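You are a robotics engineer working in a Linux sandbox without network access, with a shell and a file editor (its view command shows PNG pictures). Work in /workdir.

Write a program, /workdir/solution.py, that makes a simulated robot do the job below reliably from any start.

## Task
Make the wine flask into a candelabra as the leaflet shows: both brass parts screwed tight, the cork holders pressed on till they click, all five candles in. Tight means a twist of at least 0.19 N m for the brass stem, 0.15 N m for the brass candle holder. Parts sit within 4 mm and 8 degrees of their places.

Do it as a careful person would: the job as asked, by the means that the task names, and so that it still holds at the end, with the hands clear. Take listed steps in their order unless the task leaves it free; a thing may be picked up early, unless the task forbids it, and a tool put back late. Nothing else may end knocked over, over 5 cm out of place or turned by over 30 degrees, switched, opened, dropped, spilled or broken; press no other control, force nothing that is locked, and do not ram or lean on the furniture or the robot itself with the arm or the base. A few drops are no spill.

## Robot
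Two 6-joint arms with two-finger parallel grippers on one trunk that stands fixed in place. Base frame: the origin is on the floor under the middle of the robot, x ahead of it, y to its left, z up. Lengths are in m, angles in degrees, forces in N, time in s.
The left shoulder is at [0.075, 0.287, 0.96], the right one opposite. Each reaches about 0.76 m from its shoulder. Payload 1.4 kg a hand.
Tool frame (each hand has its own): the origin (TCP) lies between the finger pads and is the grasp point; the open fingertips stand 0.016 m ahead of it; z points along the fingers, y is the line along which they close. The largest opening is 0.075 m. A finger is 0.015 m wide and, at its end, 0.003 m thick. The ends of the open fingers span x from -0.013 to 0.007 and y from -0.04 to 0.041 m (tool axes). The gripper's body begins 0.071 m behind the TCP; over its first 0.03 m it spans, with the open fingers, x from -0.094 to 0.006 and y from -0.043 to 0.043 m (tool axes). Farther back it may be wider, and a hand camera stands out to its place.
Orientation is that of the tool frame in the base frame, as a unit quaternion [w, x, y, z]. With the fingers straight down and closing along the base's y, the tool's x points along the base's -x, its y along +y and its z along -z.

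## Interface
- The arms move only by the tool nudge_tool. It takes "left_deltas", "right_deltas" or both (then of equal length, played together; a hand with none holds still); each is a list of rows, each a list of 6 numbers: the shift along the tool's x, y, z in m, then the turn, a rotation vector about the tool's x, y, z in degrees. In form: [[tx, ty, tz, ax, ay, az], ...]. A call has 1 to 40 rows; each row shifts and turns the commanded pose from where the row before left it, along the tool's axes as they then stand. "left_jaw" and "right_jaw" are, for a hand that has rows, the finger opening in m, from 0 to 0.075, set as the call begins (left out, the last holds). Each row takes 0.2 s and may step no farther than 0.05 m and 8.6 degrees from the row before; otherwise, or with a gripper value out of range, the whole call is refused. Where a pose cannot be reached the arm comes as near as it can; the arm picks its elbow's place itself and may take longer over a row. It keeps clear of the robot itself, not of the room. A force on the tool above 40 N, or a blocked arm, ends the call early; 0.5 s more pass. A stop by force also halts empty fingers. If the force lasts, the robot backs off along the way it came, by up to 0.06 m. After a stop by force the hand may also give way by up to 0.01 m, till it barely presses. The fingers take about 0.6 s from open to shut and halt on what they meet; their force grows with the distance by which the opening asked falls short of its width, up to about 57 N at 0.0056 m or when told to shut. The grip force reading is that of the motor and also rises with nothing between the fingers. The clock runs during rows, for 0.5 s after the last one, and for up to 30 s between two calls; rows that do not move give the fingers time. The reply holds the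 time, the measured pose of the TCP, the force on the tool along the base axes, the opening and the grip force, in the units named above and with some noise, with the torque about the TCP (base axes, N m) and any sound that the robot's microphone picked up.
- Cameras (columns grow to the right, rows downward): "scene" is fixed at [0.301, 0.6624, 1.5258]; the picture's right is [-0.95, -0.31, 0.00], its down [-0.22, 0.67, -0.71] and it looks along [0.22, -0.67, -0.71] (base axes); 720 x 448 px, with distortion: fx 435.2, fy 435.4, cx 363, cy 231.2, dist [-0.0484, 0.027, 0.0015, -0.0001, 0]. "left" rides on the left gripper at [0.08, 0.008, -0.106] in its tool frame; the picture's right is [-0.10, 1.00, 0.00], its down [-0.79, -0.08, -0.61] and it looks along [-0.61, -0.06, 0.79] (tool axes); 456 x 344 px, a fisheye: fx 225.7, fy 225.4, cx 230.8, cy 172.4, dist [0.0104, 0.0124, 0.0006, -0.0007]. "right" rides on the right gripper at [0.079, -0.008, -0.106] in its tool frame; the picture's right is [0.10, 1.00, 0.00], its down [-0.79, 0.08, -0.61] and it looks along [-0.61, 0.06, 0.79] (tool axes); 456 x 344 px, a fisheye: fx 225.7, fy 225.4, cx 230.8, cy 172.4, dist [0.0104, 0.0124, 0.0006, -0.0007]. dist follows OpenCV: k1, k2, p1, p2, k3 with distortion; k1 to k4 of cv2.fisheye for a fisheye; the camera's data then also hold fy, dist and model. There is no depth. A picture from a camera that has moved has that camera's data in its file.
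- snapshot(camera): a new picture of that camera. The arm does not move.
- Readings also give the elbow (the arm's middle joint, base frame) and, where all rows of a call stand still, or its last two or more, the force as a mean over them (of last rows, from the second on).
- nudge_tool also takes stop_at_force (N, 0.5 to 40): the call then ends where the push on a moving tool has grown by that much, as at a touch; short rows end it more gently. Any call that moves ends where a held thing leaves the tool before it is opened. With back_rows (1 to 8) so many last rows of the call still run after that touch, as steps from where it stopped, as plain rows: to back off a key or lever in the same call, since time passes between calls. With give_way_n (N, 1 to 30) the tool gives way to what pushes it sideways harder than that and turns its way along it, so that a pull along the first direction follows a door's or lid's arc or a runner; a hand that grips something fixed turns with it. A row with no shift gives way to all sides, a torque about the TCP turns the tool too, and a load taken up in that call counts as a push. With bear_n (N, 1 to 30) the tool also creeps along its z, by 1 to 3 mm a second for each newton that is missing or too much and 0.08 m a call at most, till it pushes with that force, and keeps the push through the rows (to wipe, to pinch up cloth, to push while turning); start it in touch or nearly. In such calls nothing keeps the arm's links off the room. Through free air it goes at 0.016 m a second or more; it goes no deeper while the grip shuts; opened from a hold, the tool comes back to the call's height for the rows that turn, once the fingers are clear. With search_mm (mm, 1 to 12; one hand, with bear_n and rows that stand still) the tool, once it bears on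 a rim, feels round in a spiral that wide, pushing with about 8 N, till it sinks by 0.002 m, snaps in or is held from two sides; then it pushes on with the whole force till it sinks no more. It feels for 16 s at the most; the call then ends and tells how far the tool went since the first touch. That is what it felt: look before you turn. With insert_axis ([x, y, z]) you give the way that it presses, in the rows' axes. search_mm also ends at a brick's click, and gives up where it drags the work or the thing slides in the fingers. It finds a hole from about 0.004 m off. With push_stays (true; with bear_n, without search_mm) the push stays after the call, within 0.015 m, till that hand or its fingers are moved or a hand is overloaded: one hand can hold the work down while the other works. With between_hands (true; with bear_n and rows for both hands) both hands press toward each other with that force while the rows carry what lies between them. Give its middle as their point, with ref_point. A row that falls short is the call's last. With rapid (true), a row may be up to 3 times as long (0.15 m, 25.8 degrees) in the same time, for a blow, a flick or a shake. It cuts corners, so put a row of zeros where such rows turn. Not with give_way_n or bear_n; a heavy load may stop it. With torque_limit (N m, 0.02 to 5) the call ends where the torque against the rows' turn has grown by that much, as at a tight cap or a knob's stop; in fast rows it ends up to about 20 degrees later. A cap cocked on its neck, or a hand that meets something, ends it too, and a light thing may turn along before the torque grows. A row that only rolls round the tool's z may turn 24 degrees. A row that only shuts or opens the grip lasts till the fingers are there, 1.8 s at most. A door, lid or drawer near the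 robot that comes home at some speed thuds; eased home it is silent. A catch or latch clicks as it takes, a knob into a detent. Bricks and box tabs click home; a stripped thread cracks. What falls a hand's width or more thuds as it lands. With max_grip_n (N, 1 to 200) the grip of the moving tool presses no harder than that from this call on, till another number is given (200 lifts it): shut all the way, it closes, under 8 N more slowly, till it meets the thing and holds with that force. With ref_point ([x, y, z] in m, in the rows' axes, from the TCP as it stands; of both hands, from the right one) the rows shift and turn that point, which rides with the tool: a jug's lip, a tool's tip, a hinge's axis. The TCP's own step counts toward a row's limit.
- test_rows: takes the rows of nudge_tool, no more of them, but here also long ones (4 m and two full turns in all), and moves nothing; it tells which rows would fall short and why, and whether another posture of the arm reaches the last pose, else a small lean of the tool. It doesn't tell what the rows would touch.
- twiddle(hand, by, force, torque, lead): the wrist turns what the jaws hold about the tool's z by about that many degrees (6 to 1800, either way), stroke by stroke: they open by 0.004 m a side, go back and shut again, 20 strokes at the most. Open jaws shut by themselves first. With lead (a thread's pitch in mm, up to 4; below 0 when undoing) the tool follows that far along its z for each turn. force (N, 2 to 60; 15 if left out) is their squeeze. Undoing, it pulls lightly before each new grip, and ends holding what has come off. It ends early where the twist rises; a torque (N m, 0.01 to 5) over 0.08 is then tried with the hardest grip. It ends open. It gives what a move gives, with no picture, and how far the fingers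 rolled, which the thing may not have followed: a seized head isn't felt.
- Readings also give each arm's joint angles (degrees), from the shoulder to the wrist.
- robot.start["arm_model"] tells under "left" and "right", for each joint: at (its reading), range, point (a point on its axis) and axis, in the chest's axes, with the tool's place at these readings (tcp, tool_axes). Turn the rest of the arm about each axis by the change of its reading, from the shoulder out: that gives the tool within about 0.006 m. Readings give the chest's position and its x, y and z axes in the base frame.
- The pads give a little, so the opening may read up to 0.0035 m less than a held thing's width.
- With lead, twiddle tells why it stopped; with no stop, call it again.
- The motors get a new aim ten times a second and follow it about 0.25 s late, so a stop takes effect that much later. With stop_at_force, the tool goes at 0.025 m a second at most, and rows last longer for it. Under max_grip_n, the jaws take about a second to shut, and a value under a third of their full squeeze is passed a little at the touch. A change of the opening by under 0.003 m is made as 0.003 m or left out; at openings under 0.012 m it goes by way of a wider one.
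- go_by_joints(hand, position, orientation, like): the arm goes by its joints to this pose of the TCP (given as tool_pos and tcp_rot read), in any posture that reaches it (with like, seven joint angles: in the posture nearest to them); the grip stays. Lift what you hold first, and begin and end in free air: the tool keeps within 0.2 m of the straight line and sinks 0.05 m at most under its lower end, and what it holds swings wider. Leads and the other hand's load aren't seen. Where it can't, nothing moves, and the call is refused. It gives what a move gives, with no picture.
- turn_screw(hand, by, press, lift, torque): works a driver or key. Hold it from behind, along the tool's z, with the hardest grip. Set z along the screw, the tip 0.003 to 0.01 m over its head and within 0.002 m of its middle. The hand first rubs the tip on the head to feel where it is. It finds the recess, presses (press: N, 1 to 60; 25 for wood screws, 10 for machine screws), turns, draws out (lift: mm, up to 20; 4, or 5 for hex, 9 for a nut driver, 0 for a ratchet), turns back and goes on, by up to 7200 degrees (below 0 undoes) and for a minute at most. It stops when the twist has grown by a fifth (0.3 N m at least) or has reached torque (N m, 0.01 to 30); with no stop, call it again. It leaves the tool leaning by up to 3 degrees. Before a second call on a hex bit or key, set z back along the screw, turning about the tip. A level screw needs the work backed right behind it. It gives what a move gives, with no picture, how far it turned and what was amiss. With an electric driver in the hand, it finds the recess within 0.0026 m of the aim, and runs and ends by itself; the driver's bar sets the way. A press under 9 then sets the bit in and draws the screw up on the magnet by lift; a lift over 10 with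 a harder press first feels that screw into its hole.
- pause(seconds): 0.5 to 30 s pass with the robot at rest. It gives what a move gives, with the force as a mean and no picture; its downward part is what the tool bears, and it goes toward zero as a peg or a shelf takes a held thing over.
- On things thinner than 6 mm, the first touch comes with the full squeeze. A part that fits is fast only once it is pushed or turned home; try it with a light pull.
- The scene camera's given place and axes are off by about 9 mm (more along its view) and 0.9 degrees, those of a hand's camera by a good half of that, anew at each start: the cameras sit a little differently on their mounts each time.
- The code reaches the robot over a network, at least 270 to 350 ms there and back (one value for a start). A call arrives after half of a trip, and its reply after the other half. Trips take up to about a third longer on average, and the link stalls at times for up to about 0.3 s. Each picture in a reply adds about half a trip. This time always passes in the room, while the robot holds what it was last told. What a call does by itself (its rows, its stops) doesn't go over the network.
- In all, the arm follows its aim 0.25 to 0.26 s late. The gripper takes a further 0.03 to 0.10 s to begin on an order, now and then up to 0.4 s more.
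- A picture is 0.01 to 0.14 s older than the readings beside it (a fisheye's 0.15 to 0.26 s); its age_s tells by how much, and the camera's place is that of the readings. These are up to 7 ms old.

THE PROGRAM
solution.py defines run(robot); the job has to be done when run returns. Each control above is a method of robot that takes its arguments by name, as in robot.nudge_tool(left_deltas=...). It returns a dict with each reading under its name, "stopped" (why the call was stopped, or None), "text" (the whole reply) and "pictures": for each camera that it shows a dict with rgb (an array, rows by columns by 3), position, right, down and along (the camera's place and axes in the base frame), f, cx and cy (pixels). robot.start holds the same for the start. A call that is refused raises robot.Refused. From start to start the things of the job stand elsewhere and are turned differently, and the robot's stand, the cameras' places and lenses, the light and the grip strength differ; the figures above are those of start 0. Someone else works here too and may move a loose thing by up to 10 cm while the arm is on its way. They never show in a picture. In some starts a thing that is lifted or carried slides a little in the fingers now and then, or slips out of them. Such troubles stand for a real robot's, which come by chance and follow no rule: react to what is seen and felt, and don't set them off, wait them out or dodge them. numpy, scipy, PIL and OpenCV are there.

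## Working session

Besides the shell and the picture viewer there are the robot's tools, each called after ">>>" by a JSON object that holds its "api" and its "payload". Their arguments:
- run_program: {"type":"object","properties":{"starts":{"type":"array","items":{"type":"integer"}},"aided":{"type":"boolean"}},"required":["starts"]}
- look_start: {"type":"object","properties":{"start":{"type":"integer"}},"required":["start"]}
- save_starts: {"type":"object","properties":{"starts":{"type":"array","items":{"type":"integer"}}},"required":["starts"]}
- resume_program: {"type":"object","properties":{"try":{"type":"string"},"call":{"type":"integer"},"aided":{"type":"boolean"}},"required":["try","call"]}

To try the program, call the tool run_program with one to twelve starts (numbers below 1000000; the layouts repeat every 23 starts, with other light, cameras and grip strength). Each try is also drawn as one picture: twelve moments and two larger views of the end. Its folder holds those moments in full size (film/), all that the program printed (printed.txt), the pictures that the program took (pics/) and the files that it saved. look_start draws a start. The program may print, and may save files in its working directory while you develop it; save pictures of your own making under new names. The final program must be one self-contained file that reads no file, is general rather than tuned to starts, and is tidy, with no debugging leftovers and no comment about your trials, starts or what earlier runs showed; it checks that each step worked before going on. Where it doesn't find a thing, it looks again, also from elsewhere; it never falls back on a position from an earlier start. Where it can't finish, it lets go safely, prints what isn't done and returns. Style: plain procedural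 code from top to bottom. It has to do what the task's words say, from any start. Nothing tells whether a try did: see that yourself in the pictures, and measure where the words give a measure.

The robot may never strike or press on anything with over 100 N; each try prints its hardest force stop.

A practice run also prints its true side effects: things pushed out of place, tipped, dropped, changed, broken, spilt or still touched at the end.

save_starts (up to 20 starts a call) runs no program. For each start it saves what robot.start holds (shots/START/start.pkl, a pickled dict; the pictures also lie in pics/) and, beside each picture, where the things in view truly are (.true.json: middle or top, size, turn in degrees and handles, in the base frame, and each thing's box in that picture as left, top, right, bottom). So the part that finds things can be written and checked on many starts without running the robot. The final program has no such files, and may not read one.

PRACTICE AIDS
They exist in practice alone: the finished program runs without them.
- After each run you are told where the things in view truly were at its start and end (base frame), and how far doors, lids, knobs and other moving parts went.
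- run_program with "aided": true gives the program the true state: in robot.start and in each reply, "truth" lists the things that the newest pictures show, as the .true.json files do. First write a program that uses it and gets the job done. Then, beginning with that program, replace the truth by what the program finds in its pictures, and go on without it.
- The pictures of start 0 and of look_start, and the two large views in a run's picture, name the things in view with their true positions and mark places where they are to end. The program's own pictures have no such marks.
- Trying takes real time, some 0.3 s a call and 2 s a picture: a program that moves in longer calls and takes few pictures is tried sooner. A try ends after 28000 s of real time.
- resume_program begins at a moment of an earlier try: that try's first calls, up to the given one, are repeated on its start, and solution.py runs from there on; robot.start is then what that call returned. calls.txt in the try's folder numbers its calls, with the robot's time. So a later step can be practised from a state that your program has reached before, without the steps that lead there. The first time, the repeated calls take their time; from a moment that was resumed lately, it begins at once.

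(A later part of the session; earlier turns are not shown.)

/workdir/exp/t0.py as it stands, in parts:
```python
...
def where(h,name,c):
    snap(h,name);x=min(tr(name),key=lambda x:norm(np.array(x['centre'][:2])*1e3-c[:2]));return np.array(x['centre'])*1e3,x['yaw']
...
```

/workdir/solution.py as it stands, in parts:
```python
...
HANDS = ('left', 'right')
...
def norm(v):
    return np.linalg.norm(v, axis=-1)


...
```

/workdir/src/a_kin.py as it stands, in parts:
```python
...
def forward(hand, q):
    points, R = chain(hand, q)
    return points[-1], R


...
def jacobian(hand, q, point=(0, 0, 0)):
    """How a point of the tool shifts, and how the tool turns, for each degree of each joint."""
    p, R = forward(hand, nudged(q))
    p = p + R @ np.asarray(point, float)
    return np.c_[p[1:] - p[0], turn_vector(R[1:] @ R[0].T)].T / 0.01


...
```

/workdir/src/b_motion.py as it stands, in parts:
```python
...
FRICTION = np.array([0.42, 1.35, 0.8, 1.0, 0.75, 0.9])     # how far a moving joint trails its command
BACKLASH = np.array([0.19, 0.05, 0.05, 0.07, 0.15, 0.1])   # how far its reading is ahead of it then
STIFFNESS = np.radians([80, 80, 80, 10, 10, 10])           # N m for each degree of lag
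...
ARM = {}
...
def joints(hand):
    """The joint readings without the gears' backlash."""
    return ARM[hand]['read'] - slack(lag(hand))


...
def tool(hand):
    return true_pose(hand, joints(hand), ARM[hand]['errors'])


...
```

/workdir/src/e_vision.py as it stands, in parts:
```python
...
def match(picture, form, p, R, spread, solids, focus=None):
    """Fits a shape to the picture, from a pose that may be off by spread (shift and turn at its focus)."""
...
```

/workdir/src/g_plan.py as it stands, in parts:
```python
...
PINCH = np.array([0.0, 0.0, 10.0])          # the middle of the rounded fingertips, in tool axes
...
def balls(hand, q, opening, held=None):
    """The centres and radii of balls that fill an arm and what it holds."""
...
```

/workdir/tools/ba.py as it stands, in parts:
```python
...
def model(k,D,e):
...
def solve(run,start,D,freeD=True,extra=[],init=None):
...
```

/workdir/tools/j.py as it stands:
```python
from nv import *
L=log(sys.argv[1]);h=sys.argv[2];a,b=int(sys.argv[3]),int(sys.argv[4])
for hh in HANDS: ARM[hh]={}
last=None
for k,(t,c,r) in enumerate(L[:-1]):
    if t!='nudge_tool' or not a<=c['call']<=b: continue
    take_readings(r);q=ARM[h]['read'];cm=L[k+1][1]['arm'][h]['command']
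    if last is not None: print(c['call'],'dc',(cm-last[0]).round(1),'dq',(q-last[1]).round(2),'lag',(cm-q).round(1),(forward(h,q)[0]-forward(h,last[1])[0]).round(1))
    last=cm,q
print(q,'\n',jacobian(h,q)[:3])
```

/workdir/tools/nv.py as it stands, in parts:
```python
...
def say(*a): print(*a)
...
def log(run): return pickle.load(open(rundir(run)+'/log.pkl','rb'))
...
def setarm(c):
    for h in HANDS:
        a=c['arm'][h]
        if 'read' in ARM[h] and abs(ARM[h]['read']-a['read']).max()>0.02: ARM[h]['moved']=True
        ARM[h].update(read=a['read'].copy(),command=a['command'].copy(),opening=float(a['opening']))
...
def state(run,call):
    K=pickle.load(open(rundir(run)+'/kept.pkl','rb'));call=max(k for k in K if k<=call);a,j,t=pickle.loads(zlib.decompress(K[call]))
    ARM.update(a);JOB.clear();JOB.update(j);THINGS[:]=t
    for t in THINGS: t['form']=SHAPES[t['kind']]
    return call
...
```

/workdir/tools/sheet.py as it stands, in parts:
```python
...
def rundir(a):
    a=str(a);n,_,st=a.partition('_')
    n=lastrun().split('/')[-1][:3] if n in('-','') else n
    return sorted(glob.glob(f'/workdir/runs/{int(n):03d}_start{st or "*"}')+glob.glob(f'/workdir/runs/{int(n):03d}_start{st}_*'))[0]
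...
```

```bash
cd /workdir && cat > v/q.py <<'E'
from nv import *
L=log('34_5')
for t,c,r in L[-5:]:
    print(t,c.get('call'),{k:v for k,v in r.items() if k.startswith('left_') }, r.get('stopped'))
import numpy as np
for run in ('34_0','34_1','34_3','34_5'):
    L=log(run)
    F=[(round(float(norm(np.array(r[h+'_force'])))),c['call'],h) for t,c,r in L[1:] if 'left_force' in r for h in HANDS]
    print(run,sorted(F)[-6:])
E
./py v/q.py; grep -n -B3 -A12 search_mm runs/021_start0/solution.py | head -60; cat runs/021_start0/printed.txt | head -40; ls runs/034_start5/film
```

```text
snapshot 244 {} None
nudge_tool 245 {'left_tool_pos': [0.3493, 0.1716, 0.756], 'left_tcp_rot': [0.266, 0.328, 0.9, -0.107], 'left_force': [0.2, 0.8, 3.1], 'left_moment': [0.03, 0.09, -0.06], 'left_opening': 0.0748, 'left_gripper_force': 0.0, 'left_joint angles': [20.0, 20.6, 0.0, 146.3, -18.3, 78.2, -16.7], 'left_elbow': [0.166, 0.2609, 1.2071]} None
snapshot 246 {} None
nudge_tool 247 {'left_tool_pos': [0.3489, 0.172, 0.7517], 'left_tcp_rot': [0.264, 0.328, 0.901, -0.108], 'left_force': [-1.5, 0.8, 4.0], 'left_moment': [-0.21, 0.09, -0.12], 'left_opening': 0.0747, 'left_gripper_force': 0.1, 'left_joint angles': [19.9, 21.6, 0.0, 146.3, -19.1, 78.1, -16.7], 'left_elbow': [0.1701, 0.2601, 1.2049]} stopped in row 2 (left hand): the force on the tool passed its limit at 40 N (the readings are from after the stop); the commanded pose is now the measured one
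go_by_joints 248 {'left_tool_pos': [0.3489, 0.1721, 0.7517], 'left_tcp_rot': [0.264, 0.327, 0.901, -0.107], 'left_force': [-1.4, 2.4, 3.9], 'left_moment': [-0.2, 0.05, -0.15], 'left_opening': 0.0747, 'left_gripper_force': 0.0, 'left_joint angles': [19.9, 21.6, 0.0, 146.3, -19.1, 78.1, -16.7], 'left_elbow': [0.1701, 0.2601, 1.2049]} None
34_0 [(11, 35, 'right'), (12, 125, 'right'), (20, 120, 'right'), (20, 121, 'right'), (22, 118, 'right'), (22, 123, 'right')]
34_1 [(10, 300, 'left'), (10, 481, 'left'), (10, 546, 'left'), (11, 181, 'right'), (11, 217, 'right'), (11, 219, 'right')]
34_3 [(11, 368, 'left'), (11, 371, 'left'), (18, 49, 'right'), (19, 47, 'right'), (20, 45, 'right'), (21, 43, 'right')]
34_5 [(10, 186, 'right'), (12, 95, 'right'), (12, 234, 'right'), (13, 93, 'right'), (21, 89, 'right'), (22, 91, 'right')]
430-    for (r,l),F in zip(((2,0),(0,2),(-2,0),(0,-2),(1.5,1.5),(-1.5,-1.5)),(2,2,2,4,4,4)):
431-        to(h,top+10*UP,R,G,rise=3);G=held(h,'dish')-4.5*UP@R
432-        to(h,top+2*UP+r*f0+l*s0,R,G,step=3,rise=1.5);a=pt(h,G)-top
433:        rep=robot.nudge_tool(left_deltas=[[0]*6]*3,bear_n=F,search_mm=4,insert_axis=(-UP@tool(h)[1]).tolist())
434-        take_readings(rep);ARM[h]['command']=ARM[h]['read'].copy();b=pt(h,G)-top
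435-        say(F,'from %.1f %.1f %.1f to %.1f %.1f %.1f'%(a@f0,a@s0,a[2],b@f0,b@s0,b[2]),rep['t'],rep['stopped'],rep['left_force'])
436-        snap(h,'','stem');held(h,'dish')
437-        fr=ARM[h]['friction'].copy();to(h,np.r_[pt(h,G)[:2],top[2]+30],R,G,step=3,fine=False);ARM[h]['friction']=fr;say(pt(h,G)-top,lag(h));anchor(h)
438-
439-
440-# ================================================================ development harness
441-import pickle as _pickle, time as _time, traceback as _tb, types as _types
442-np.set_printoptions(precision=2, suppress=True, linewidth=200)
443-_LOG = []
444-_OUT = []
445-_DEV = dict(tag='', calls=0, truth={})
00_0s.png
01_26s.png
02_52s.png
03_76s.png
04_101s.png
05_134s.png
06_176s.png
07_221s.png
08_281s.png
09_355s.png
10_441s.png
11_539s.png
```

View /workdir/runs/034_start5/film.png

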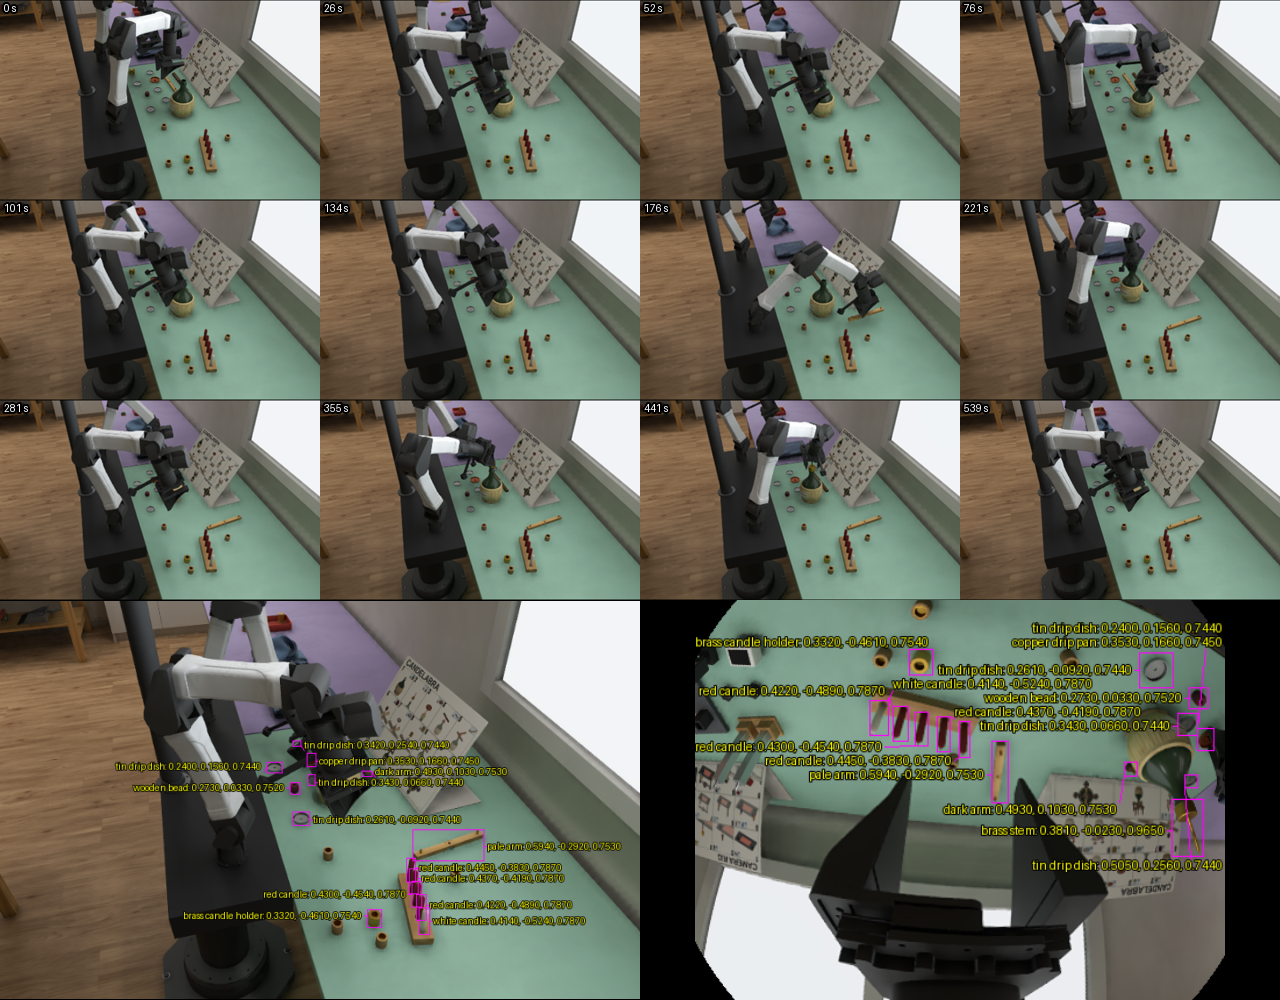

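```bash
cd /workdir && cat > v/q.py <<'E'
from nv import *
q=np.array([20.0, 20.6, 146.3, -18.3, 78.2, -16.7])
J=jacobian('left',q)*np.repeat([np.degrees(1e-3),1],3)[:,None]
Jp=jacobian('left',q,PINCH)
step=np.zeros(6);step[[1,3,4]]=np.linalg.solve(Jp[:3,[1,3,4]],[.6,-.9,-3.2]);print(step)
pulse=np.sign(step)*(FRICTION+2.2*np.sqrt(abs(step)));print(pulse)
print(np.linalg.solve(J.T,pulse*STIFFNESS))
print(np.linalg.solve(J.T,np.diag(STIFFNESS)))
E
./py v/q.py; cat runs/021_start0/say.txt 2>/dev/null | tail -30 | cut -c1-250; ls runs/021_start0
```

```text
[ 0.    0.97  0.   -1.1  -0.21  0.  ]
[ 0.    3.51  0.   -3.31 -1.76  0.  ]
[  9.68  -3.53 -25.41  -1.02  -0.16  -0.22]
[[-1.8   3.04 -5.62  0.36 -0.12 -0.2 ]
 [-4.94 -1.14  1.76  0.03 -0.32 -0.54]
 [-0.   -6.4  -0.63  0.88 -0.   -0.  ]
 [ 0.81 -0.07 -0.49  0.13  0.19  0.  ]
 [-0.29  0.2  -1.3   0.3  -0.07 -0.  ]
 [ 0.26 -0.06  0.21 -0.06  0.11  0.18]]
[435|5] TEXT ['the left tool went since the first touch: [0.0022, 0.0032, -0.0008]']
[435|5] 2 from 0.1 1.2 3.4 to 5.2 6.1 -5.1 895.70 None [-4.0, -3.7, 4.1]
[436|6]    T stem [410.   2. 966.] 27.00 1 [0.924, 1.007]
[437|7]   held dish [ 6.79 -2.2  15.78] [ 414.    0. 1008.] yaw 55.00 tilt 41
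[438|7] [18.55 27.47 10.28] [ 2.    0.1  -1.88 -0.33 -3.07  2.25]
[444|8]   held dish [ 7.38  1.03 17.02] [ 408.    0. 1019.] yaw 59.00 tilt 47
[452|8] TEXT ['the left tool went since the first touch: [0.0015, -0.0013, -0.0054]']
[452|8] 2 from 0.2 0.4 3.2 to 3.8 -2.4 -4.8 939.80 None [4.3, -0.1, 10.0]
[453|9]    T stem [409.   0. 965.] 26.00 0 [0.924, 1.006]
[454|10]   held dish [ 6.33  3.45 16.22] [ 412.   -3. 1007.] yaw 60.00 tilt 43
[455|10] [-0.11 -4.28 -2.63] [-0.71 -0.06 -4.7   2.97 -1.26 -0.05]
[461|11]   held dish [ 7.4   0.13 17.03] [ 408.   -1. 1018.] yaw 59.00 tilt 45
[463|11] TEXT ['the left tool went since the first touch: [0.0129, -0.015, -0.0194]', 'stopped in row 3 (left hand): it sank and bears again, or is held from two sides; the commanded pose is now the measured one']
[463|11] 4 from -0.2 -1.6 3.4 to 26.2 -4.7 -23.2 973.90 stopped in row 3 (left hand): it sank and bears again, or is held from two sides; the commanded pose is now the measured one [-0.5, -0.2, -0.5]
[464|12]    T stem [409.   0. 965.] 26.00 0 [0.924, 1.006]
[465|13]   held dish [ 6.96  1.21 15.01] [425. -19. 989.] yaw 60.00 tilt 44
[466|13] [ 14.26 -19.18  23.42] [-0.56  1.32 -1.46  0.73 -0.88 -0.76]
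[469|14]   held dish [ 6.35  0.6  16.65] [ 409.    0. 1019.] yaw 57.00 tilt 53
[477|14] TEXT ['the left tool went since the first touch: [0.0003, -0.0034, -0.006]', 'stopped in row 3 (left hand): it sank and bears again, or is held from two sides; the commanded pose is now the measured one']
[477|14] 4 from 2.7 2.2 3.0 to 7.3 -1.4 -4.5 1006.90 stopped in row 3 (left hand): it sank and bears again, or is held from two sides; the commanded pose is now the measured one [1.1, 0.8, 0.6]
[478|15]    T stem [409.   0. 965.] 26.00 0 [0.924, 1.006]
[479|16]   held dish [ 5.94  1.7  15.65] [ 414.   -5. 1007.] yaw 59.00 tilt 49
[480|16] [ 3.17 -5.01 23.48] [-0.01  1.42 -1.76  1.32 -0.66 -0.68]
[483|17]   held dish [ 6.67  0.63 15.95] [ 408.    0. 1020.] yaw 58.00 tilt 51
[491|17] TEXT ['the left tool went since the first touch: [0.004, -0.0009, -0.0062]', 'stopped in row 3 (left hand): it sank and bears again, or is held from two sides; the commanded pose is now the measured one']
[491|17] 4 from 1.1 -2.4 3.5 to 6.0 0.5 -3.7 1031.70 stopped in row 3 (left hand): it sank and bears again, or is held from two sides; the commanded pose is now the measured one [-1.2, 0.0, -0.5]
[492|18]    T stem [409.   0. 965.] 26.00 0 [0.924, 1.006]
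[493|19]   held dish [ 6.25  0.66 16.06] [ 414.   -4. 1007.] yaw 59.00 tilt 48
[494|19] [ 5.51 -3.11 23.47] [-0.41  0.67 -0.52  0.33 -0.82 -0.69]
[495|19] real 334.84 cpu 0.81
calls.txt
film
film.png
kept.pkl
log.pkl
pics
printed.txt
say.txt
solution.py
```

```bash
cd /workdir && ./py tools/j.py 34_1 left 331 348;  ./py tools/j.py 34_1 left 432 440; ./py tools/j.py 34_1 left 466 474; ./py tools/j.py 34_1 right 256 264; ./py tools/j.py 34_3 left 398 412; ./py tools/w.py "34_1:90,91,92,93,66,67,68,69" 1.6 4 "(110,60,350,300)"
```

```text
332 dc [ 0.  0.  0.  0. -0.  0.] dq [-0.03  0.   -0.   -0.02 -0.27  0.  ] lag [-0.1 -0.8 -0.2 -0.2 -0.3 -0.2] [-0.3 -0.5  0.2]
335 dc [0.1 2.4 0.  0.  0.1 0. ] dq [ 0.05  0.06  0.19 -0.12 -0.01 -0.02] lag [-0.1  1.5 -0.3 -0.1 -0.1 -0.2] [-0.2 -0.3 -1.3]
338 dc [ 0.1 -3.8  0.   0.   0.1  0. ] dq [ 0.01 -0.18 -0.19  0.17  0.03 -0.05] lag [ 0.  -2.1 -0.1 -0.2 -0.  -0.1] [-0.3  0.2  2.1]
341 dc [0.1 3.7 0.  0.  0.1 0. ] dq [ 0.15  0.37  0.2  -0.16 -0.01  0.05] lag [-0.   1.2 -0.3 -0.   0.1 -0.1] [-0.3 -1.2 -3.6]
344 dc [ 0.1 -3.7  0.   0.   0.1  0. ] dq [ 0.03 -0.81 -0.26  0.15  0.03  0.02] lag [ 0.1 -1.7 -0.  -0.1  0.1 -0.1] [-0.8  0.4  7.1]
347 dc [ 0.5  0.   1.4 -1.8  0.7 -1.1] dq [ 0.22 -0.22  0.97 -0.95  0.46 -0.12] lag [ 0.4 -1.4  0.4 -0.9  0.3 -1. ] [ 0.5 -0.7 -2.9]
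348 dc [-0.6  0.6 -0.6  0.9 -0.8  0.8] dq [-0.05 -0.02  0.05 -0.45 -0.22  0.06] lag [-0.1 -0.8 -0.2  0.4 -0.3 -0.3] [ 1.2 -1.1  0.5]
[ 32.62  25.76  62.28  71.37  62.59 -56.02] 
 [[-4.77  1.09 -2.4  -3.41  1.78 -0.77]
 [-6.03 -0.7   1.54  2.18  2.27  0.04]
 [ 0.   -7.3  -5.3  -1.06 -0.72 -0.04]]
433 dc [-0.1 -0.  -0.  -0.  -0.2  0. ] dq [-0.05 -0.01  0.    0.02 -0.1  -0.07] lag [-0.1 -0.3 -0.4  0.1 -0.3 -0.2] [-0.   0.1  0.1]
434 dc [-0.  -0.   0.   0.  -0.1 -0.1] dq [-0.01 -0.01  0.01 -0.02 -0.21  0.04] lag [-0.1 -0.3 -0.4  0.1 -0.2 -0.3] [-0.3 -0.4  0.2]
435 dc [ 0.1  2.7  0.  -0.   0.1  0. ] dq [ 0.16  1.11  0.15 -0.05  0.02  0.04] lag [-0.2  1.3 -0.5  0.2 -0.2 -0.3] [ 0.2 -1.5 -8.8]
438 dc [ 0.1 -3.9  0.  -0.   0.1  0. ] dq [-0.01 -1.23 -0.23  0.12 -0.03 -0.03] lag [-0.1 -1.4 -0.3  0.  -0.  -0.2] [-1.1  0.7 10.1]
[ 32.61  25.31  62.68  71.4   62.49 -56.13] 
 [[-4.76  1.11 -2.4  -3.41  1.78 -0.77]
 [-6.   -0.71  1.54  2.18  2.27  0.04]
 [ 0.   -7.27 -5.3  -1.06 -0.73 -0.04]]
467 dc [ 0.   0.   0.  -0.  -0.  -0.1] dq [ 0.   -0.01  0.04 -0.05 -0.12  0.04] lag [-0.2  0.  -0.6  0.3 -0.2 -0.3] [-0.2 -0.3  0. ]
470 dc [ 0.1  2.7  0.  -0.   0.1  0. ] dq [ 0.03  1.44  0.04  0.05 -0.2   0.01] lag [-0.1  1.2 -0.6  0.2  0.  -0.2] [  0.7  -1.4 -10.6]
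473 dc [  0.7  -4.4  13.8 -12.    0.1   1. ] dq [  0.3   -1.72  12.41 -10.69  -0.02   0.11] lag [ 0.3 -1.4  0.8 -1.1  0.2  0.7] [ -1.6  -1.8 -43. ]
474 dc [-0.5  1.5 -1.3  1.5 -0.4 -0.9] dq [-0.08  0.04  0.04 -0.   -0.02 -0.07] lag [-0.1  0.1 -0.5  0.4 -0.2 -0.1] [ 0.3  0.5 -0.5]
[ 32.73  25.12  75.41  60.67  62.68 -56.08] 
 [[-4.77  0.29 -3.22 -3.43  1.76 -0.77]
 [-6.01 -0.18  2.07  2.21  2.28  0.04]
 [ 0.   -7.29 -5.33 -0.93 -0.72 -0.02]]
257 dc [ 0.  -0.  -0.   0.   0.2  0. ] dq [ 0.   -0.01  0.   -0.01 -0.04 -0.  ] lag [-0.2 -0.3 -0.6 -0.2 -0.1 -0.3] [-0.1  0.1  0.1]
260 dc [0.1 2.8 0.  0.  0.  0. ] dq [ 0.05  1.71  0.08  0.16  0.01 -0.04] lag [-0.2  0.7 -0.6 -0.3 -0.1 -0.2] [  0.6   0.9 -13.7]
263 dc [ 0.2 -4.5  0.  -0.   0.   0. ] dq [ 0.09 -1.78 -0.15  0.04 -0.    0.05] lag [-0.1 -2.  -0.4 -0.4 -0.  -0.2] [-1.8 -0.4 14.3]
[37.69 14.44 82.8  44.27 77.8  -7.27] 
 [[-5.22  0.98 -2.55 -2.94  2.   -0.59]
 [ 5.9   0.76 -1.97 -2.28 -2.06  0.48]
 [ 0.   -7.51 -6.36 -1.99 -0.41  0.07]]
399 dc [ 0.  -0.   0.  -0.   0.2 -0. ] dq [ 0.01  0.01 -0.01  0.01  0.03 -0.  ] lag [ 0.1 -0.9  0.6 -0.7  0.1  0. ] [-0.  0. -0.]
400 dc [ 0.   0.  -0.   0.   0.1 -0. ] dq [-0.02 -0.03  0.01  0.03  0.07 -0.01] lag [ 0.1 -0.8  0.6 -0.8  0.1  0. ] [0.1 0.4 0.2]
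403 dc [-0.   2.9 -0.   0.1 -0.  -0. ] dq [ 0.1   0.7   0.03 -0.04  0.02  0.04] lag [-0.1  1.3  0.5 -0.7  0.   0. ] [ 0.  -1.2 -5.4]
406 dc [-0.  -4.3 -0.   0.1 -0.  -0. ] dq [-0.16 -0.27 -0.09  0.06 -0.01 -0.03] lag [ 0.1 -2.7  0.6 -0.7  0.   0. ] [0.7 1.1 2.4]
409 dc [-0.   4.3 -0.   0.1 -0.  -0. ] dq [ 0.02  0.31  0.08 -0.11  0.01  0.02] lag [-0.   1.3  0.4 -0.5 -0.  -0. ] [ 0.3 -0.5 -2.6]
412 dc [-0.  -4.2 -0.1  0.1 -0.  -0. ] dq [-0.02 -0.97  0.04  0.08  0.    0.02] lag [-0.  -2.   0.4 -0.5 -0.  -0. ] [-0.9  1.2  7. ]
[ 48.74  27.57  61.06  68.49 111.6   45.82] 
 [[-5.55  0.77 -1.93 -2.69  2.04  0.01]
 [-5.61 -0.87  2.2   3.06  2.08 -0.77]
 [ 0.   -7.52 -5.39 -1.14  0.51  0.03]]
```

View /workdir/v/a.png

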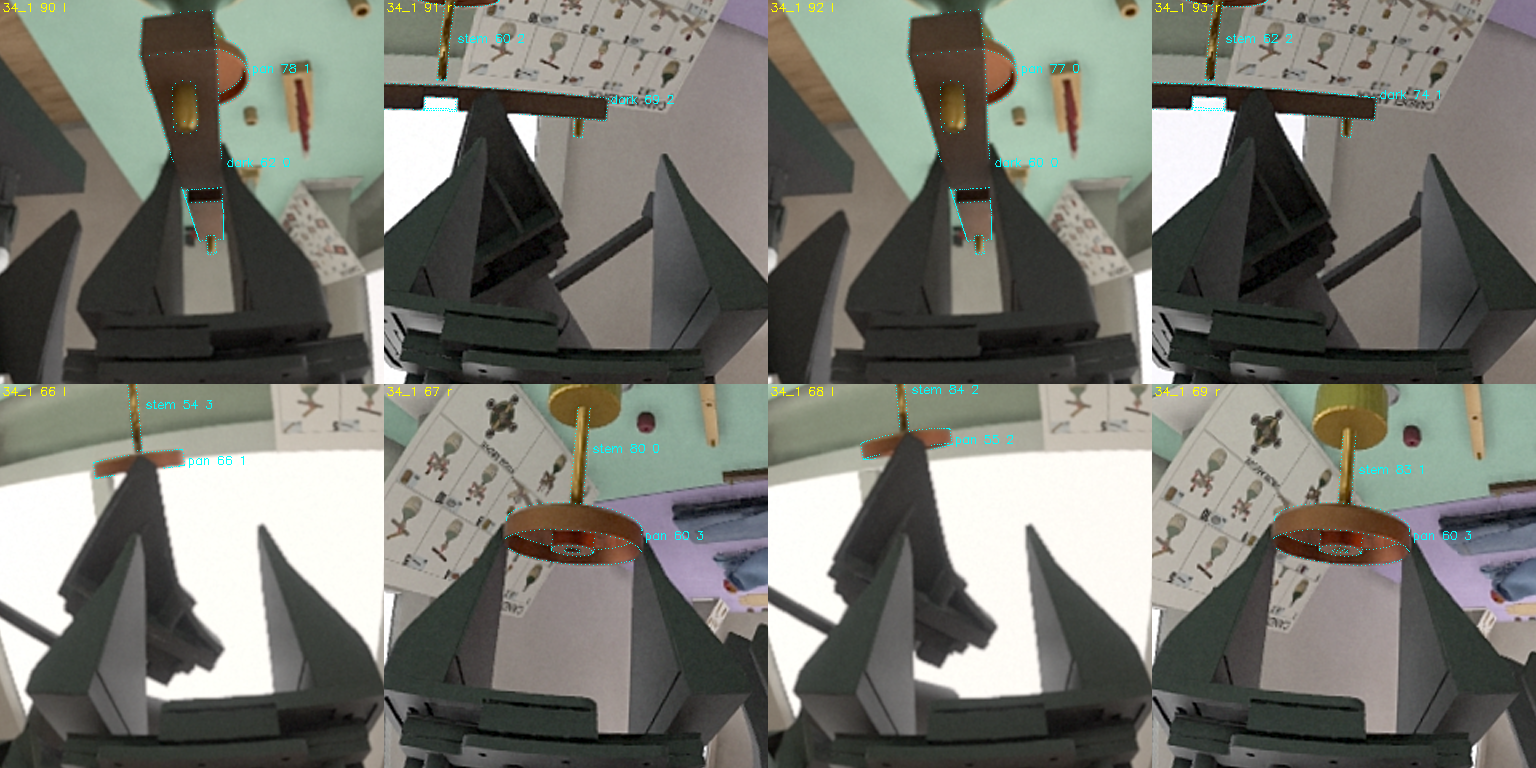

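```bash
cd /workdir && grep "^\[2\(58\|59\|60\|61\|62\|63\|64\|65\)|" runs/034_start1/say.txt | cut -c1-200; cat > v/q.py <<'E'
from nv import *
L=log('34_3');state('34_3',9999)
for t,c,r in L[1:]:
    if c['call'] in (370,500,527,530,540,550,553,554,555):
        setarm(c)
        a,ra=balls('left',joints('left'),ARM['left']['opening']);b,rb=balls('right',joints('right'),ARM['right']['opening'])
        D=cdist(a,b)-ra[:,None]-rb;i,j=np.unravel_index(D.argmin(),D.shape)
        a2,_=balls('left',ARM['left']['command'],18);D2=cdist(a2,b)-ra[:,None]-rb
        print(c['call'],t,D.min().round(1),D2.min().round(1),i,j,ra[i],rb[j],a[i].round(),b[j].round(),(forward('left',joints('left'))[0]-tool('left')[0]).round(),(forward('right',joints('right'))[0]-tool('right')[0]).round())
for h in HANDS:print(ARM[h]['errors'][:6])
E
./py v/q.py; ./py tools/w.py "34_1:68,69,150" 3.2 3 "(150,40,310,230)"
```

```text
[258|66]   base l 0.54 3 False
[258|66]   hold l 0.66 1 False [ 4.8  0.  16.7] [-0.65 -0.   -0.76]
[259|67]   base r 0.80 0 False
[259|67]   hold r 0.60 3 False [ 4.7  0.  16.9] [-0.65 -0.   -0.76]
[259|67]   line [-0.12 -0.48  3.62] miss 0.31 askew 0.5 yaw [-0.1  0.5 -0.1]
[261|68]   base l 0.84 2 False
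[261|68]   hold l 0.55 2 False [ 4.7  0.  16.8] [-0.65 -0.   -0.76]
[262|69]   base r 0.83 1 True
[262|69]   hold r 0.60 3 False [ 4.6  0.  16.9] [-0.65 -0.   -0.76]
[262|69]   DIP pan 0 [-2.6 -4.8 -9.5] [-0.2  0.7 -0.6 -0.3 -0.1 -0.2]
[264|70]   base l 0.54 3 True
[264|70]   hold l 0.63 1 False [ 4.6  0.  16.9] [-0.65 -0.   -0.76]
[265|71]   base r 0.78 1 False
[265|71]   hold r 0.61 3 False [ 4.5 -0.  17.1] [-0.64 -0.   -0.76]
[265|71]   line [-0.38 -0.89  3.43] miss 0.81 askew 0.7 yaw [-0.2  0.7 -0.1]
370 snapshot 24.5 25.7 11 13 22.0 22.0 [ 401.  -51. 1146.] [ 393. -119. 1153.] [15.  4.  2.] [ 7. 11. 10.]
500 nudge_tool 27.1 30.3 14 58 22.0 7.817985611510792 [ 379.  -47. 1121.] [ 388.  -98. 1097.] [15.  3.  2.] [ 7. 11. 10.]
527 snapshot 22.4 16.1 14 58 22.0 7.817985611510792 [ 381.  -49. 1114.] [ 388.  -98. 1097.] [15.  3.  2.] [ 7. 11. 10.]
530 snapshot 15.4 22.2 14 52 22.0 5.526618705035973 [ 380.  -49. 1093.] [ 393.  -89. 1085.] [15.  3.  2.] [ 7. 11. 10.]
540 nudge_tool 15.5 17.9 14 52 22.0 5.526618705035973 [ 380.  -49. 1094.] [ 393.  -89. 1085.] [15.  3.  2.] [ 7. 11. 10.]
550 nudge_tool 15.6 18.4 14 52 22.0 5.526618705035973 [ 380.  -48. 1094.] [ 393.  -89. 1085.] [15.  3.  2.] [ 7. 11. 10.]
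553 snapshot 15.7 18.3 14 52 22.0 5.526618705035973 [ 380.  -48. 1094.] [ 393.  -89. 1085.] [15.  3.  2.] [ 7. 11. 10.]
554 snapshot 15.7 18.3 14 52 22.0 5.526618705035973 [ 380.  -48. 1094.] [ 393.  -89. 1085.] [15.  3.  2.] [ 7. 11. 10.]
555 nudge_tool 15.7 18.3 14 52 22.0 5.526618705035973 [ 380.  -48. 1094.] [ 393.  -89. 1085.] [15.  3.  2.] [ 7. 11. 10.]
[ 0.83 -0.03 -0.03  0.65 -0.27 -0.01]
[-1.23  0.39 -0.98  4.98 -1.82 -3.79]
```

View /workdir/v/a.png

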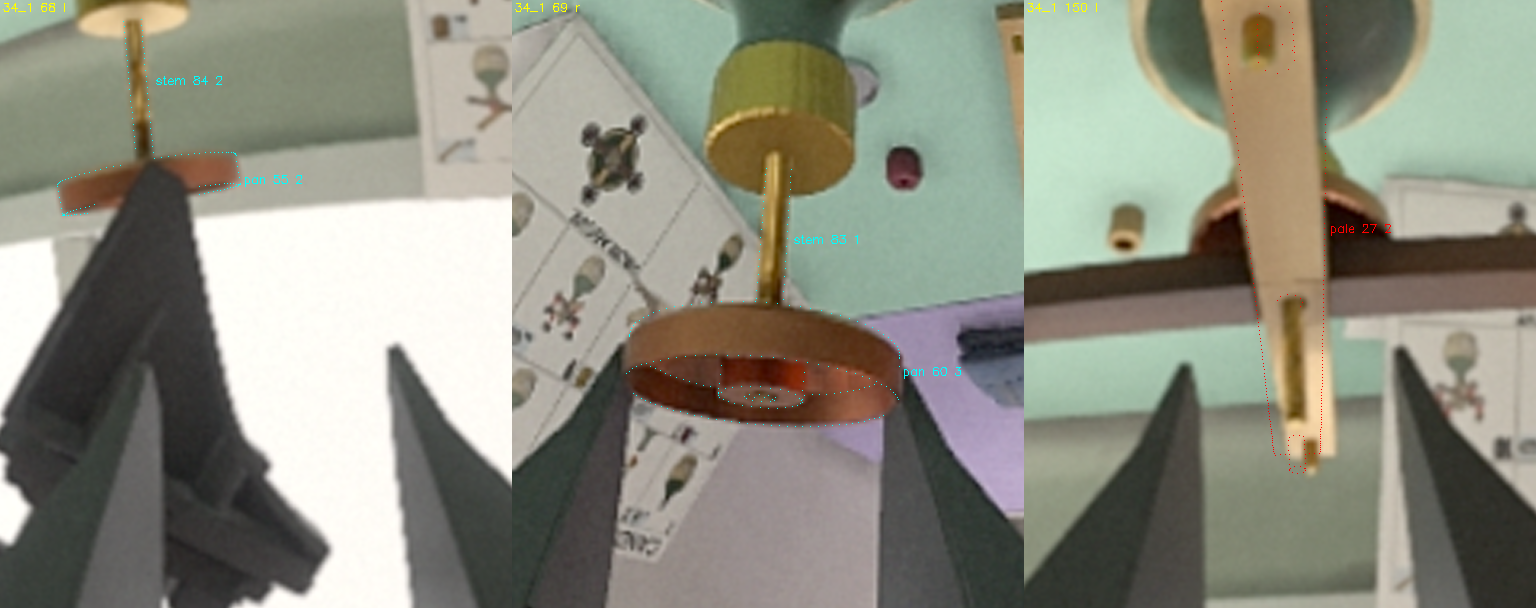

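```bash
cd /workdir && cat > v/q.py <<'E'
from nv import *
import re
L=log('34_1')
for t,c,r in L[1:]:
    if c['call'] in (331,332,335,338,341,344): print(c['call'],r['t'],r['left_joint angles'],r['left_tool_pos'],r['left_tcp_rot'],r['left_elbow'])
A=[]
for s in (0,1,3,5):
    for l in open(rundir('34_%d'%s)+'/say.txt'):
        if ' tap ' in l: A.append([float(x) for x in re.findall(r'-?\d+\.\d*',l.split('tap')[1])])
A=np.array(A);print(len(A))
for j in range(3):
    w,d=A[:,3+j],A[:,6+j]
    for lo,hi in((0,.001),(.001,.1),(.1,.2),(.2,.35),(.35,.6),(.6,2)):
        k=(abs(w)>=lo)&(abs(w)<hi);x=d[k]*np.where(w[k]<0,-1,1)
        if k.any(): print(j,lo,hi,k.sum(),'want %.2f got %.2f sd %.2f'%(abs(w[k]).mean(),x.mean(),(x-abs(w[k])).std()),'pos',(d-w)[k&(w>0)].mean().round(2),'neg',(d-w)[k&(w<0)].mean().round(2))
E
./py v/q.py 2>/dev/null
```

```text
331 643.5 [32.2, 26.6, 0.0, 61.3, 72.7, 62.6, -56.0] [0.4056, 0.0297, 1.0322] [0.208, 0.695, 0.66, -0.195] [0.1771, 0.2261, 1.1961]
332 644.9 [32.2, 26.6, 0.0, 61.3, 72.7, 62.3, -56.0] [0.4053, 0.0292, 1.0324] [0.209, 0.695, 0.66, -0.197] [0.1771, 0.2261, 1.1961]
335 648.9 [32.3, 26.6, 0.0, 61.5, 72.6, 62.3, -56.0] [0.4051, 0.0289, 1.0311] [0.207, 0.695, 0.659, -0.198] [0.1771, 0.2261, 1.1961]
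338 651.8 [32.3, 26.4, 0.0, 61.3, 72.8, 62.3, -56.0] [0.4048, 0.0291, 1.0332] [0.209, 0.696, 0.658, -0.197] [0.1761, 0.2261, 1.196]
341 655.7 [32.4, 26.8, 0.0, 61.5, 72.6, 62.3, -56.0] [0.4045, 0.0279, 1.0296] [0.205, 0.696, 0.659, -0.198] [0.1772, 0.2249, 1.196]
344 658.9 [32.5, 26.0, 0.0, 61.3, 72.8, 62.3, -55.9] [0.4037, 0.0283, 1.0367] [0.212, 0.697, 0.656, -0.196] [0.1749, 0.2271, 1.1971]
489
0 0 0.001 361 want 0.00 got 0.00 sd 0.02 pos nan neg nan
0 0.001 0.1 2 want 0.07 got 0.00 sd 0.03 pos nan neg 0.07
0 0.1 0.2 25 want 0.16 got 0.07 sd 0.15 pos -0.12 neg 0.07
0 0.2 0.35 55 want 0.26 got 0.23 sd 0.32 pos -0.06 neg 0.02
0 0.35 0.6 31 want 0.47 got 0.48 sd 0.41 pos 0.27 neg 0.2
0 0.6 2 15 want 0.82 got 0.82 sd 0.42 pos 0.09 neg 0.38
1 0 0.001 152 want 0.00 got 0.00 sd 0.06 pos nan neg nan
1 0.001 0.1 116 want 0.06 got 0.07 sd 0.13 pos 0.02 neg -0.01
1 0.1 0.2 94 want 0.14 got 0.16 sd 0.21 pos 0.01 neg -0.03
1 0.2 0.35 78 want 0.25 got 0.28 sd 0.23 pos -0.03 neg -0.08
1 0.35 0.6 36 want 0.45 got 0.37 sd 0.30 pos -0.17 neg 0.04
1 0.6 2 13 want 0.75 got 0.78 sd 0.33 pos -0.03 neg -0.07
2 0 0.001 84 want 0.00 got 0.00 sd 0.06 pos nan neg nan
2 0.001 0.1 66 want 0.07 got 0.08 sd 0.12 pos -0.02 neg -0.05
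2 0.1 0.2 128 want 0.14 got 0.16 sd 0.15 pos -0.03 neg -0.09
2 0.2 0.35 123 want 0.26 got 0.26 sd 0.18 pos -0.04 neg -0.05
2 0.35 0.6 71 want 0.44 got 0.44 sd 0.22 pos -0.04 neg -0.07
2 0.6 2 17 want 0.75 got 0.54 sd 0.20 pos -0.21 neg 0.21
```

```bash
cd /workdir && cat > v/q.py <<'E'
from nv import *
import re
from scipy.optimize import least_squares
D=[]
for s in (1,3,5):
    run='34_%d'%s;L=log(run);state(run,9999);hand=None;seq=[]
    reads={h:{} for h in HANDS};cmds={h:{} for h in HANDS}
    for t,c,r in L[1:]:
        for h in HANDS: reads[h][c['call']]=c['arm'][h]['read'];cmds[h][c['call']]=c['arm'][h]['command']
    for l in open(rundir(run)+'/say.txt'):
        m=re.match(r'\[(\d+)\|',l)
        if not m: continue
        call=int(m[1])
        if ' fetch ' in l:
            hand=l.split()[3];seq=[];D.append((hand,seq,reads[hand],cmds[hand]))
        if ' hold ' in l: pt=np.array([float(x) for x in re.findall(r'-?\d+\.\d*',l.split('[')[2])])
        if '  line ' in l: seq.append((call,np.array([float(x) for x in re.findall(r'-?\d+\.\d*',l.split('[')[2])][:3]),pt))
rows=[]
for hand,seq,rd,cm in D:
    for (c0,v0,p0),(c1,v1,p1) in zip(seq,seq[1:]):
        if abs(rd[c1]-rd[c0]).max()<2.5 and not (hand=='left' and c0>525): rows.append((hand,rd,cm,c0,c1,v1-v0,jacobian(hand,rd[c0],p0)[:3]))
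print(len(rows))
def res(th,model):
    out=[]
    for hand,rd,cm,c0,c1,dv,J in rows:
        out.append(dv-J@(model(th,rd,cm,c1)-model(th,rd,cm,c0)))
    return np.array(out)
def m0(th,rd,cm,c): return rd[c]-th[:6]*np.tanh(th[6]*(cm[c]-rd[c])/FRICTION)
def m1(th,rd,cm,c):
    x=rd[c-25]
    for k in range(c-25,c+1): x=np.clip(x,rd[k]-abs(th[:6]),rd[k]+abs(th[:6]))
    return x
def m2(th,rd,cm,c): return m1(th[7:],rd,cm,c)+m0(th,rd,cm,c)-rd[c]
print('now',res(np.r_[BACKLASH,1.6],m0).std(0),'none',res(np.zeros(7),m0).std(0))
for m,th in((m0,np.r_[BACKLASH,1.6]),(m1,BACKLASH),(m2,np.r_[BACKLASH/2,1.6,BACKLASH/2])):
    o=least_squares(lambda t:np.r_[res(t,m).ravel(),(t-th)/(abs(th)+.1)*.3],th,diff_step=1e-2);print(o.x,res(o.x,m).std(0))
E
./py v/q.py 2>&1 | tail
```

```text
54
now [0.49 0.6  5.5 ] none [0.57 0.69 5.62]
[ 0.21  1.22  0.76  0.39  0.19 -0.04  1.86] [0.7  0.78 3.61]
[ 0.14  0.15  0.09 -0.    0.02  0.02] [0.38 0.53 5.12]
[ 0.08  1.05 -0.1   0.25  0.17  0.32  2.98  0.1   0.3   0.15  0.2   0.09  0.05] [0.73 0.67 3.17]
```

```bash
cd /workdir && sed -i "s/ and not (hand=='left' and c0>525)/ and abs(v1-v0).max()<12/" v/q.py && cat >> v/q.py <<'E'
R0=res(np.zeros(7),m0)
for r,(hand,rd,cm,c0,c1,dv,J) in zip(R0,rows):
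    print(hand[0],c0,c1,'dq',(rd[c1]-rd[c0]).round(1),'dlag',(cm[c1]-rd[c1]-cm[c0]+rd[c0]).round(1),'res',r.round(1),'as j4 j5',np.linalg.solve(J[:2,3:5],r[:2]).round(2))
E
./py v/q.py 2>&1 | head -45
```

```text
55
now [0.48 0.59 0.41] none [0.58 0.68 0.42]
[0.41 0.14 0.08 0.   0.22 0.04 0.66] [0.47 0.57 0.34]
[0.12 0.03 0.04 0.02 0.02 0.07] [0.29 0.51 0.34]
[0.13 0.07 0.05 0.   0.13 0.05 0.85 0.1  0.02 0.03 0.02 0.02 0.09] [0.26 0.49 0.32]
r 147 152 dq [-0.  -0.   0.  -0.1  0.4  0. ] dlag [-0.  -0.  -0.   0.  -0.3 -0. ] res [-0.1  0.2  0.1] as j4 j5 [-0.01 -0.07]
r 238 243 dq [-0.8  0.5  1.  -1.1 -0.2  0.3] dlag [-0.2 -1.5  1.1  1.3  0.9  0.6] res [-1.7  1.7 -0.5] as j4 j5 [ 0.   -0.77]
r 243 250 dq [ 0.1 -0.3  1.7 -1.9  0.4  0.1] dlag [-0.  -0.  -0.  -0.1 -0.3 -0. ] res [ 0.8  0.3 -0.4] as j4 j5 [-0.21  0.08]
r 250 255 dq [-0.1  0.  -0.   0.3 -0.2 -0. ] dlag [ 0. -0.  0.  0.  0.  0.] res [-0.3  0.4 -0.2] as j4 j5 [-0.02 -0.15]
r 255 259 dq [ 0.  -0.  -0.   0.   0.3  0. ] dlag [ 0.  0. -0. -0.  0. -0.] res [ 0.3 -0.2 -0.1] as j4 j5 [-0.02  0.09]
r 259 265 dq [ 0.1 -0.1 -0.1  0.2  0.   0. ] dlag [ 0.1 -1.7  0.1 -0.2  0.   0.1] res [ 1.  -0.9 -0.8] as j4 j5 [-0.01  0.41]
r 265 274 dq [-0.2  0.1  0.1 -0.2 -0.5 -0. ] dlag [-0.1  1.6 -0.1  0.2  0.1 -0.1] res [-1.   1.3  0.7] as j4 j5 [-0.05 -0.52]
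r 274 277 dq [ 0.   0.  -0.   0.1  0.4 -0. ] dlag [-0.1 -0.   0.  -0.1 -0.4  0. ] res [ 0.2 -0.1  0.2] as j4 j5 [-0.02  0.04]
l 302 313 dq [-0.2 -1.   1.2 -0.1 -0.4 -0.9] dlag [-0.5  0.8 -0.2  0.4 -0.9 -0.5] res [-1.  -1.1  0.5] as j4 j5 [ 0.01 -0.47]
l 323 334 dq [ 0.  -0.  -0.  -0.1  0.3  0. ] dlag [ 0.   0.   0.  -0.   0.1 -0.1] res [ 0.2  0.  -0.3] as j4 j5 [-0.03  0.04]
l 334 340 dq [ 0.1 -0.1  0.   0.1  0.  -0.1] dlag [ 0.2 -1.3  0.  -0.   0.2  0.1] res [ 0.3  0.4 -0.4] as j4 j5 [0.01 0.16]
l 340 346 dq [ 0.2 -0.4 -0.1 -0.   0.   0.1] dlag [0.  0.5 0.1 0.1 0.2 0. ] res [ 0.6  1.1 -0.2] as j4 j5 [0.05 0.38]
l 346 353 dq [ 0.1 -0.2  1.  -1.   0.3 -0. ] dlag [-0.2  0.8 -0.1  0.  -0.4 -0.1] res [-0.  -0.5  0.5] as j4 j5 [-0.07 -0.12]
l 353 364 dq [-0.1  0.1  0.3 -0.1 -0.4 -0. ] dlag [-0.  -0.  -0.   0.1 -0.1 -0. ] res [-0.7 -0.3  0.1] as j4 j5 [ 0.08 -0.21]
l 364 382 dq [ 0.1 -1.6  1.6 -1.6  0.3 -0. ] dlag [-0.   0.4 -0.   0.   0.1  0. ] res [0.2 0.  0.1] as j4 j5 [-0.03  0.05]
l 382 394 dq [ 0.1  1.7 -2.   1.8  0.1 -0.1] dlag [ 0.   0.1 -0.3  0.3 -0.1 -0. ] res [-0.5  0.5 -0.8] as j4 j5 [0.17 0.06]
l 394 412 dq [ 0.1 -0.5  0.7 -0.8 -0.1 -0. ] dlag [-0.  -0.   0.  -0.1  0.1  0. ] res [ 0.8 -0.   0.8] as j4 j5 [-0.14  0.13]
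l 412 429 dq [-0.1  0.  -0.1  0.3 -0.4  0. ] dlag [ 0.1  0.   0.   0.1  0.  -0. ] res [-0.5 -0.2  0.1] as j4 j5 [ 0.06 -0.15]
l 429 440 dq [ 0.1 -0.1 -0.1  0.   0.2 -0. ] dlag [ 0.  -1.1  0.1 -0.1  0.2  0. ] res [ 0.4  0.6 -0.7] as j4 j5 [0.02 0.23]
l 440 447 dq [-0.1 -0.3  0.4 -0.3  0.2  0. ] dlag [-0.   1.1 -0.2  0.1 -0.2 -0.1] res [-0.4 -0.8  0.4] as j4 j5 [-0.05 -0.27]
l 447 459 dq [-0.1  0.4 -0.2  0.2 -0.  -0. ] dlag [-0.   0.3 -0.1  0.2 -0.1 -0. ] res [-0.6 -0.6  0.3] as j4 j5 [ 0.02 -0.26]
l 459 463 dq [ 0.1  0.  -0.1  0.1  0.5 -0.1] dlag [-0.1 -0.   0.1 -0.1 -0.1  0.1] res [ 0.4  0.6 -0.2] as j4 j5 [0.01 0.22]
l 463 469 dq [-0.  -0.   0.2 -0.1 -0.3  0.1] dlag [ 0.1  0.  -0.2  0.1  0.2 -0. ] res [ 0.2 -0.   0.3] as j4 j5 [-0.04  0.03]
l 508 514 dq [ 0.1  0.3 -0.1  0.1 -0.   0.1] dlag [ 0.  -1.9  0.2 -0.1 -0.1 -0. ] res [ 0.6  0.5 -0.1] as j4 j5 [-0.02  0.24]
l 534 539 dq [-0.  -0.   0.   0.   0.3  0. ] dlag [-0.  -0.2 -0.   0.  -0.2 -0. ] res [-0.1 -0.1 -0.1] as j4 j5 [ 0.   -0.05]
l 201 211 dq [-0.   0.  -0.   0.2 -0.5 -0. ] dlag [ 0.  -0.3  0.  -0.1  0.1  0.1] res [-0.5 -0.2 -0. ] as j4 j5 [ 0.06 -0.15]
l 211 222 dq [-0.  -0.   0.1 -0.2  0.2 -0. ] dlag [-0.   0.  -0.   0.  -0.1 -0.1] res [ 0.1 -0.1  0.2] as j4 j5 [-0.03 -0.01]
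l 248 258 dq [-0.5 -0.9  1.5 -0.1 -0.9 -0.6] dlag [-0.4  1.  -0.3  0.6 -1.  -0.7] res [-1.5 -1.5  0.4] as j4 j5 [ 0.03 -0.65]
l 258 273 dq [-0.1 -0.5  2.4 -2.   0.2  0.2] dlag [-0.  -0.  -0.   0.2 -0.1  0. ] res [ 0.5  0.7 -0.3] as j4 j5 [0.02 0.28]
l 273 291 dq [-0.1  0.3 -0.2  0.1 -0.6  0. ] dlag [ 0.   0.  -0.  -0.2  0.1 -0. ] res [-0.9 -0.5  0.1] as j4 j5 [ 0.08 -0.29]
l 291 306 dq [ 0.  -0.  -0.  -0.1  0.4 -0. ] dlag [ 0.1 -0.  -0.   0.   0.   0. ] res [0.5 0.3 0.1] as j4 j5 [-0.04  0.16]
l 306 324 dq [-0.1  0.  -0.1  0.7  0.  -0. ] dlag [ 0.1  0.  -0.  -0.5  0.1  0. ] res [-0.2 -0.2  0.1] as j4 j5 [ 0.  -0.1]
l 324 342 dq [ 0.   0.  -0.  -0.5 -0.2  0. ] dlag [-0.2  0.1 -0.   0.7  0.  -0.1] res [-0.  -0.1  0.1] as j4 j5 [-0.01 -0.04]
l 385 394 dq [-0.1  0.  -0.  -0.1 -0.3  0. ] dlag [-0.  -0.   0.   0.   0.1 -0. ] res [-0.7 -0.  -0. ] as j4 j5 [ 0.11 -0.16]
l 394 402 dq [-0.  -0.   0.  -0.1  0.2 -0. ] dlag [ 0.  0. -0. -0. -0.  0.] res [-0.   0.2  0.1] as j4 j5 [0.03 0.02]
l 402 408 dq [-0.1  0.4 -0.1  0.   0.   0. ] dlag [-0.  -1.9 -0.   0.1 -0.1 -0. ] res [-0.5 -0.3 -0.5] as j4 j5 [ 0.04 -0.18]
l 408 414 dq [-0.  -0.7  0.1 -0.   0.   0. ] dlag [-0.1  0.7 -0.2  0.2 -0.1 -0.1] res [-0.2 -0.2  0. ] as j4 j5 [-0.01 -0.08]
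l 414 432 dq [ 0.1  0.1  0.1 -0.3 -0.1 -0.1] dlag [ 0.2  1.1  0.2 -0.2  0.4  0.1] res [0.5 0.9 0.5] as j4 j5 [0.04 0.3 ]
l 432 438 dq [ 0.1  0.  -0.   0.   0.1  0. ] dlag [-0.2 -1.3 -0.1  0.1 -0.1 -0. ] res [ 0.2  0.3 -0.4] as j4 j5 [0.01 0.09]
l 438 450 dq [ 0.1  0.1 -0.   0.1  0.3  0.1] dlag [ 0.   1.3  0.1 -0.1 -0.4 -0.1] res [ 0.4 -0.1  0.4] as j4 j5 [-0.09  0.08]
```

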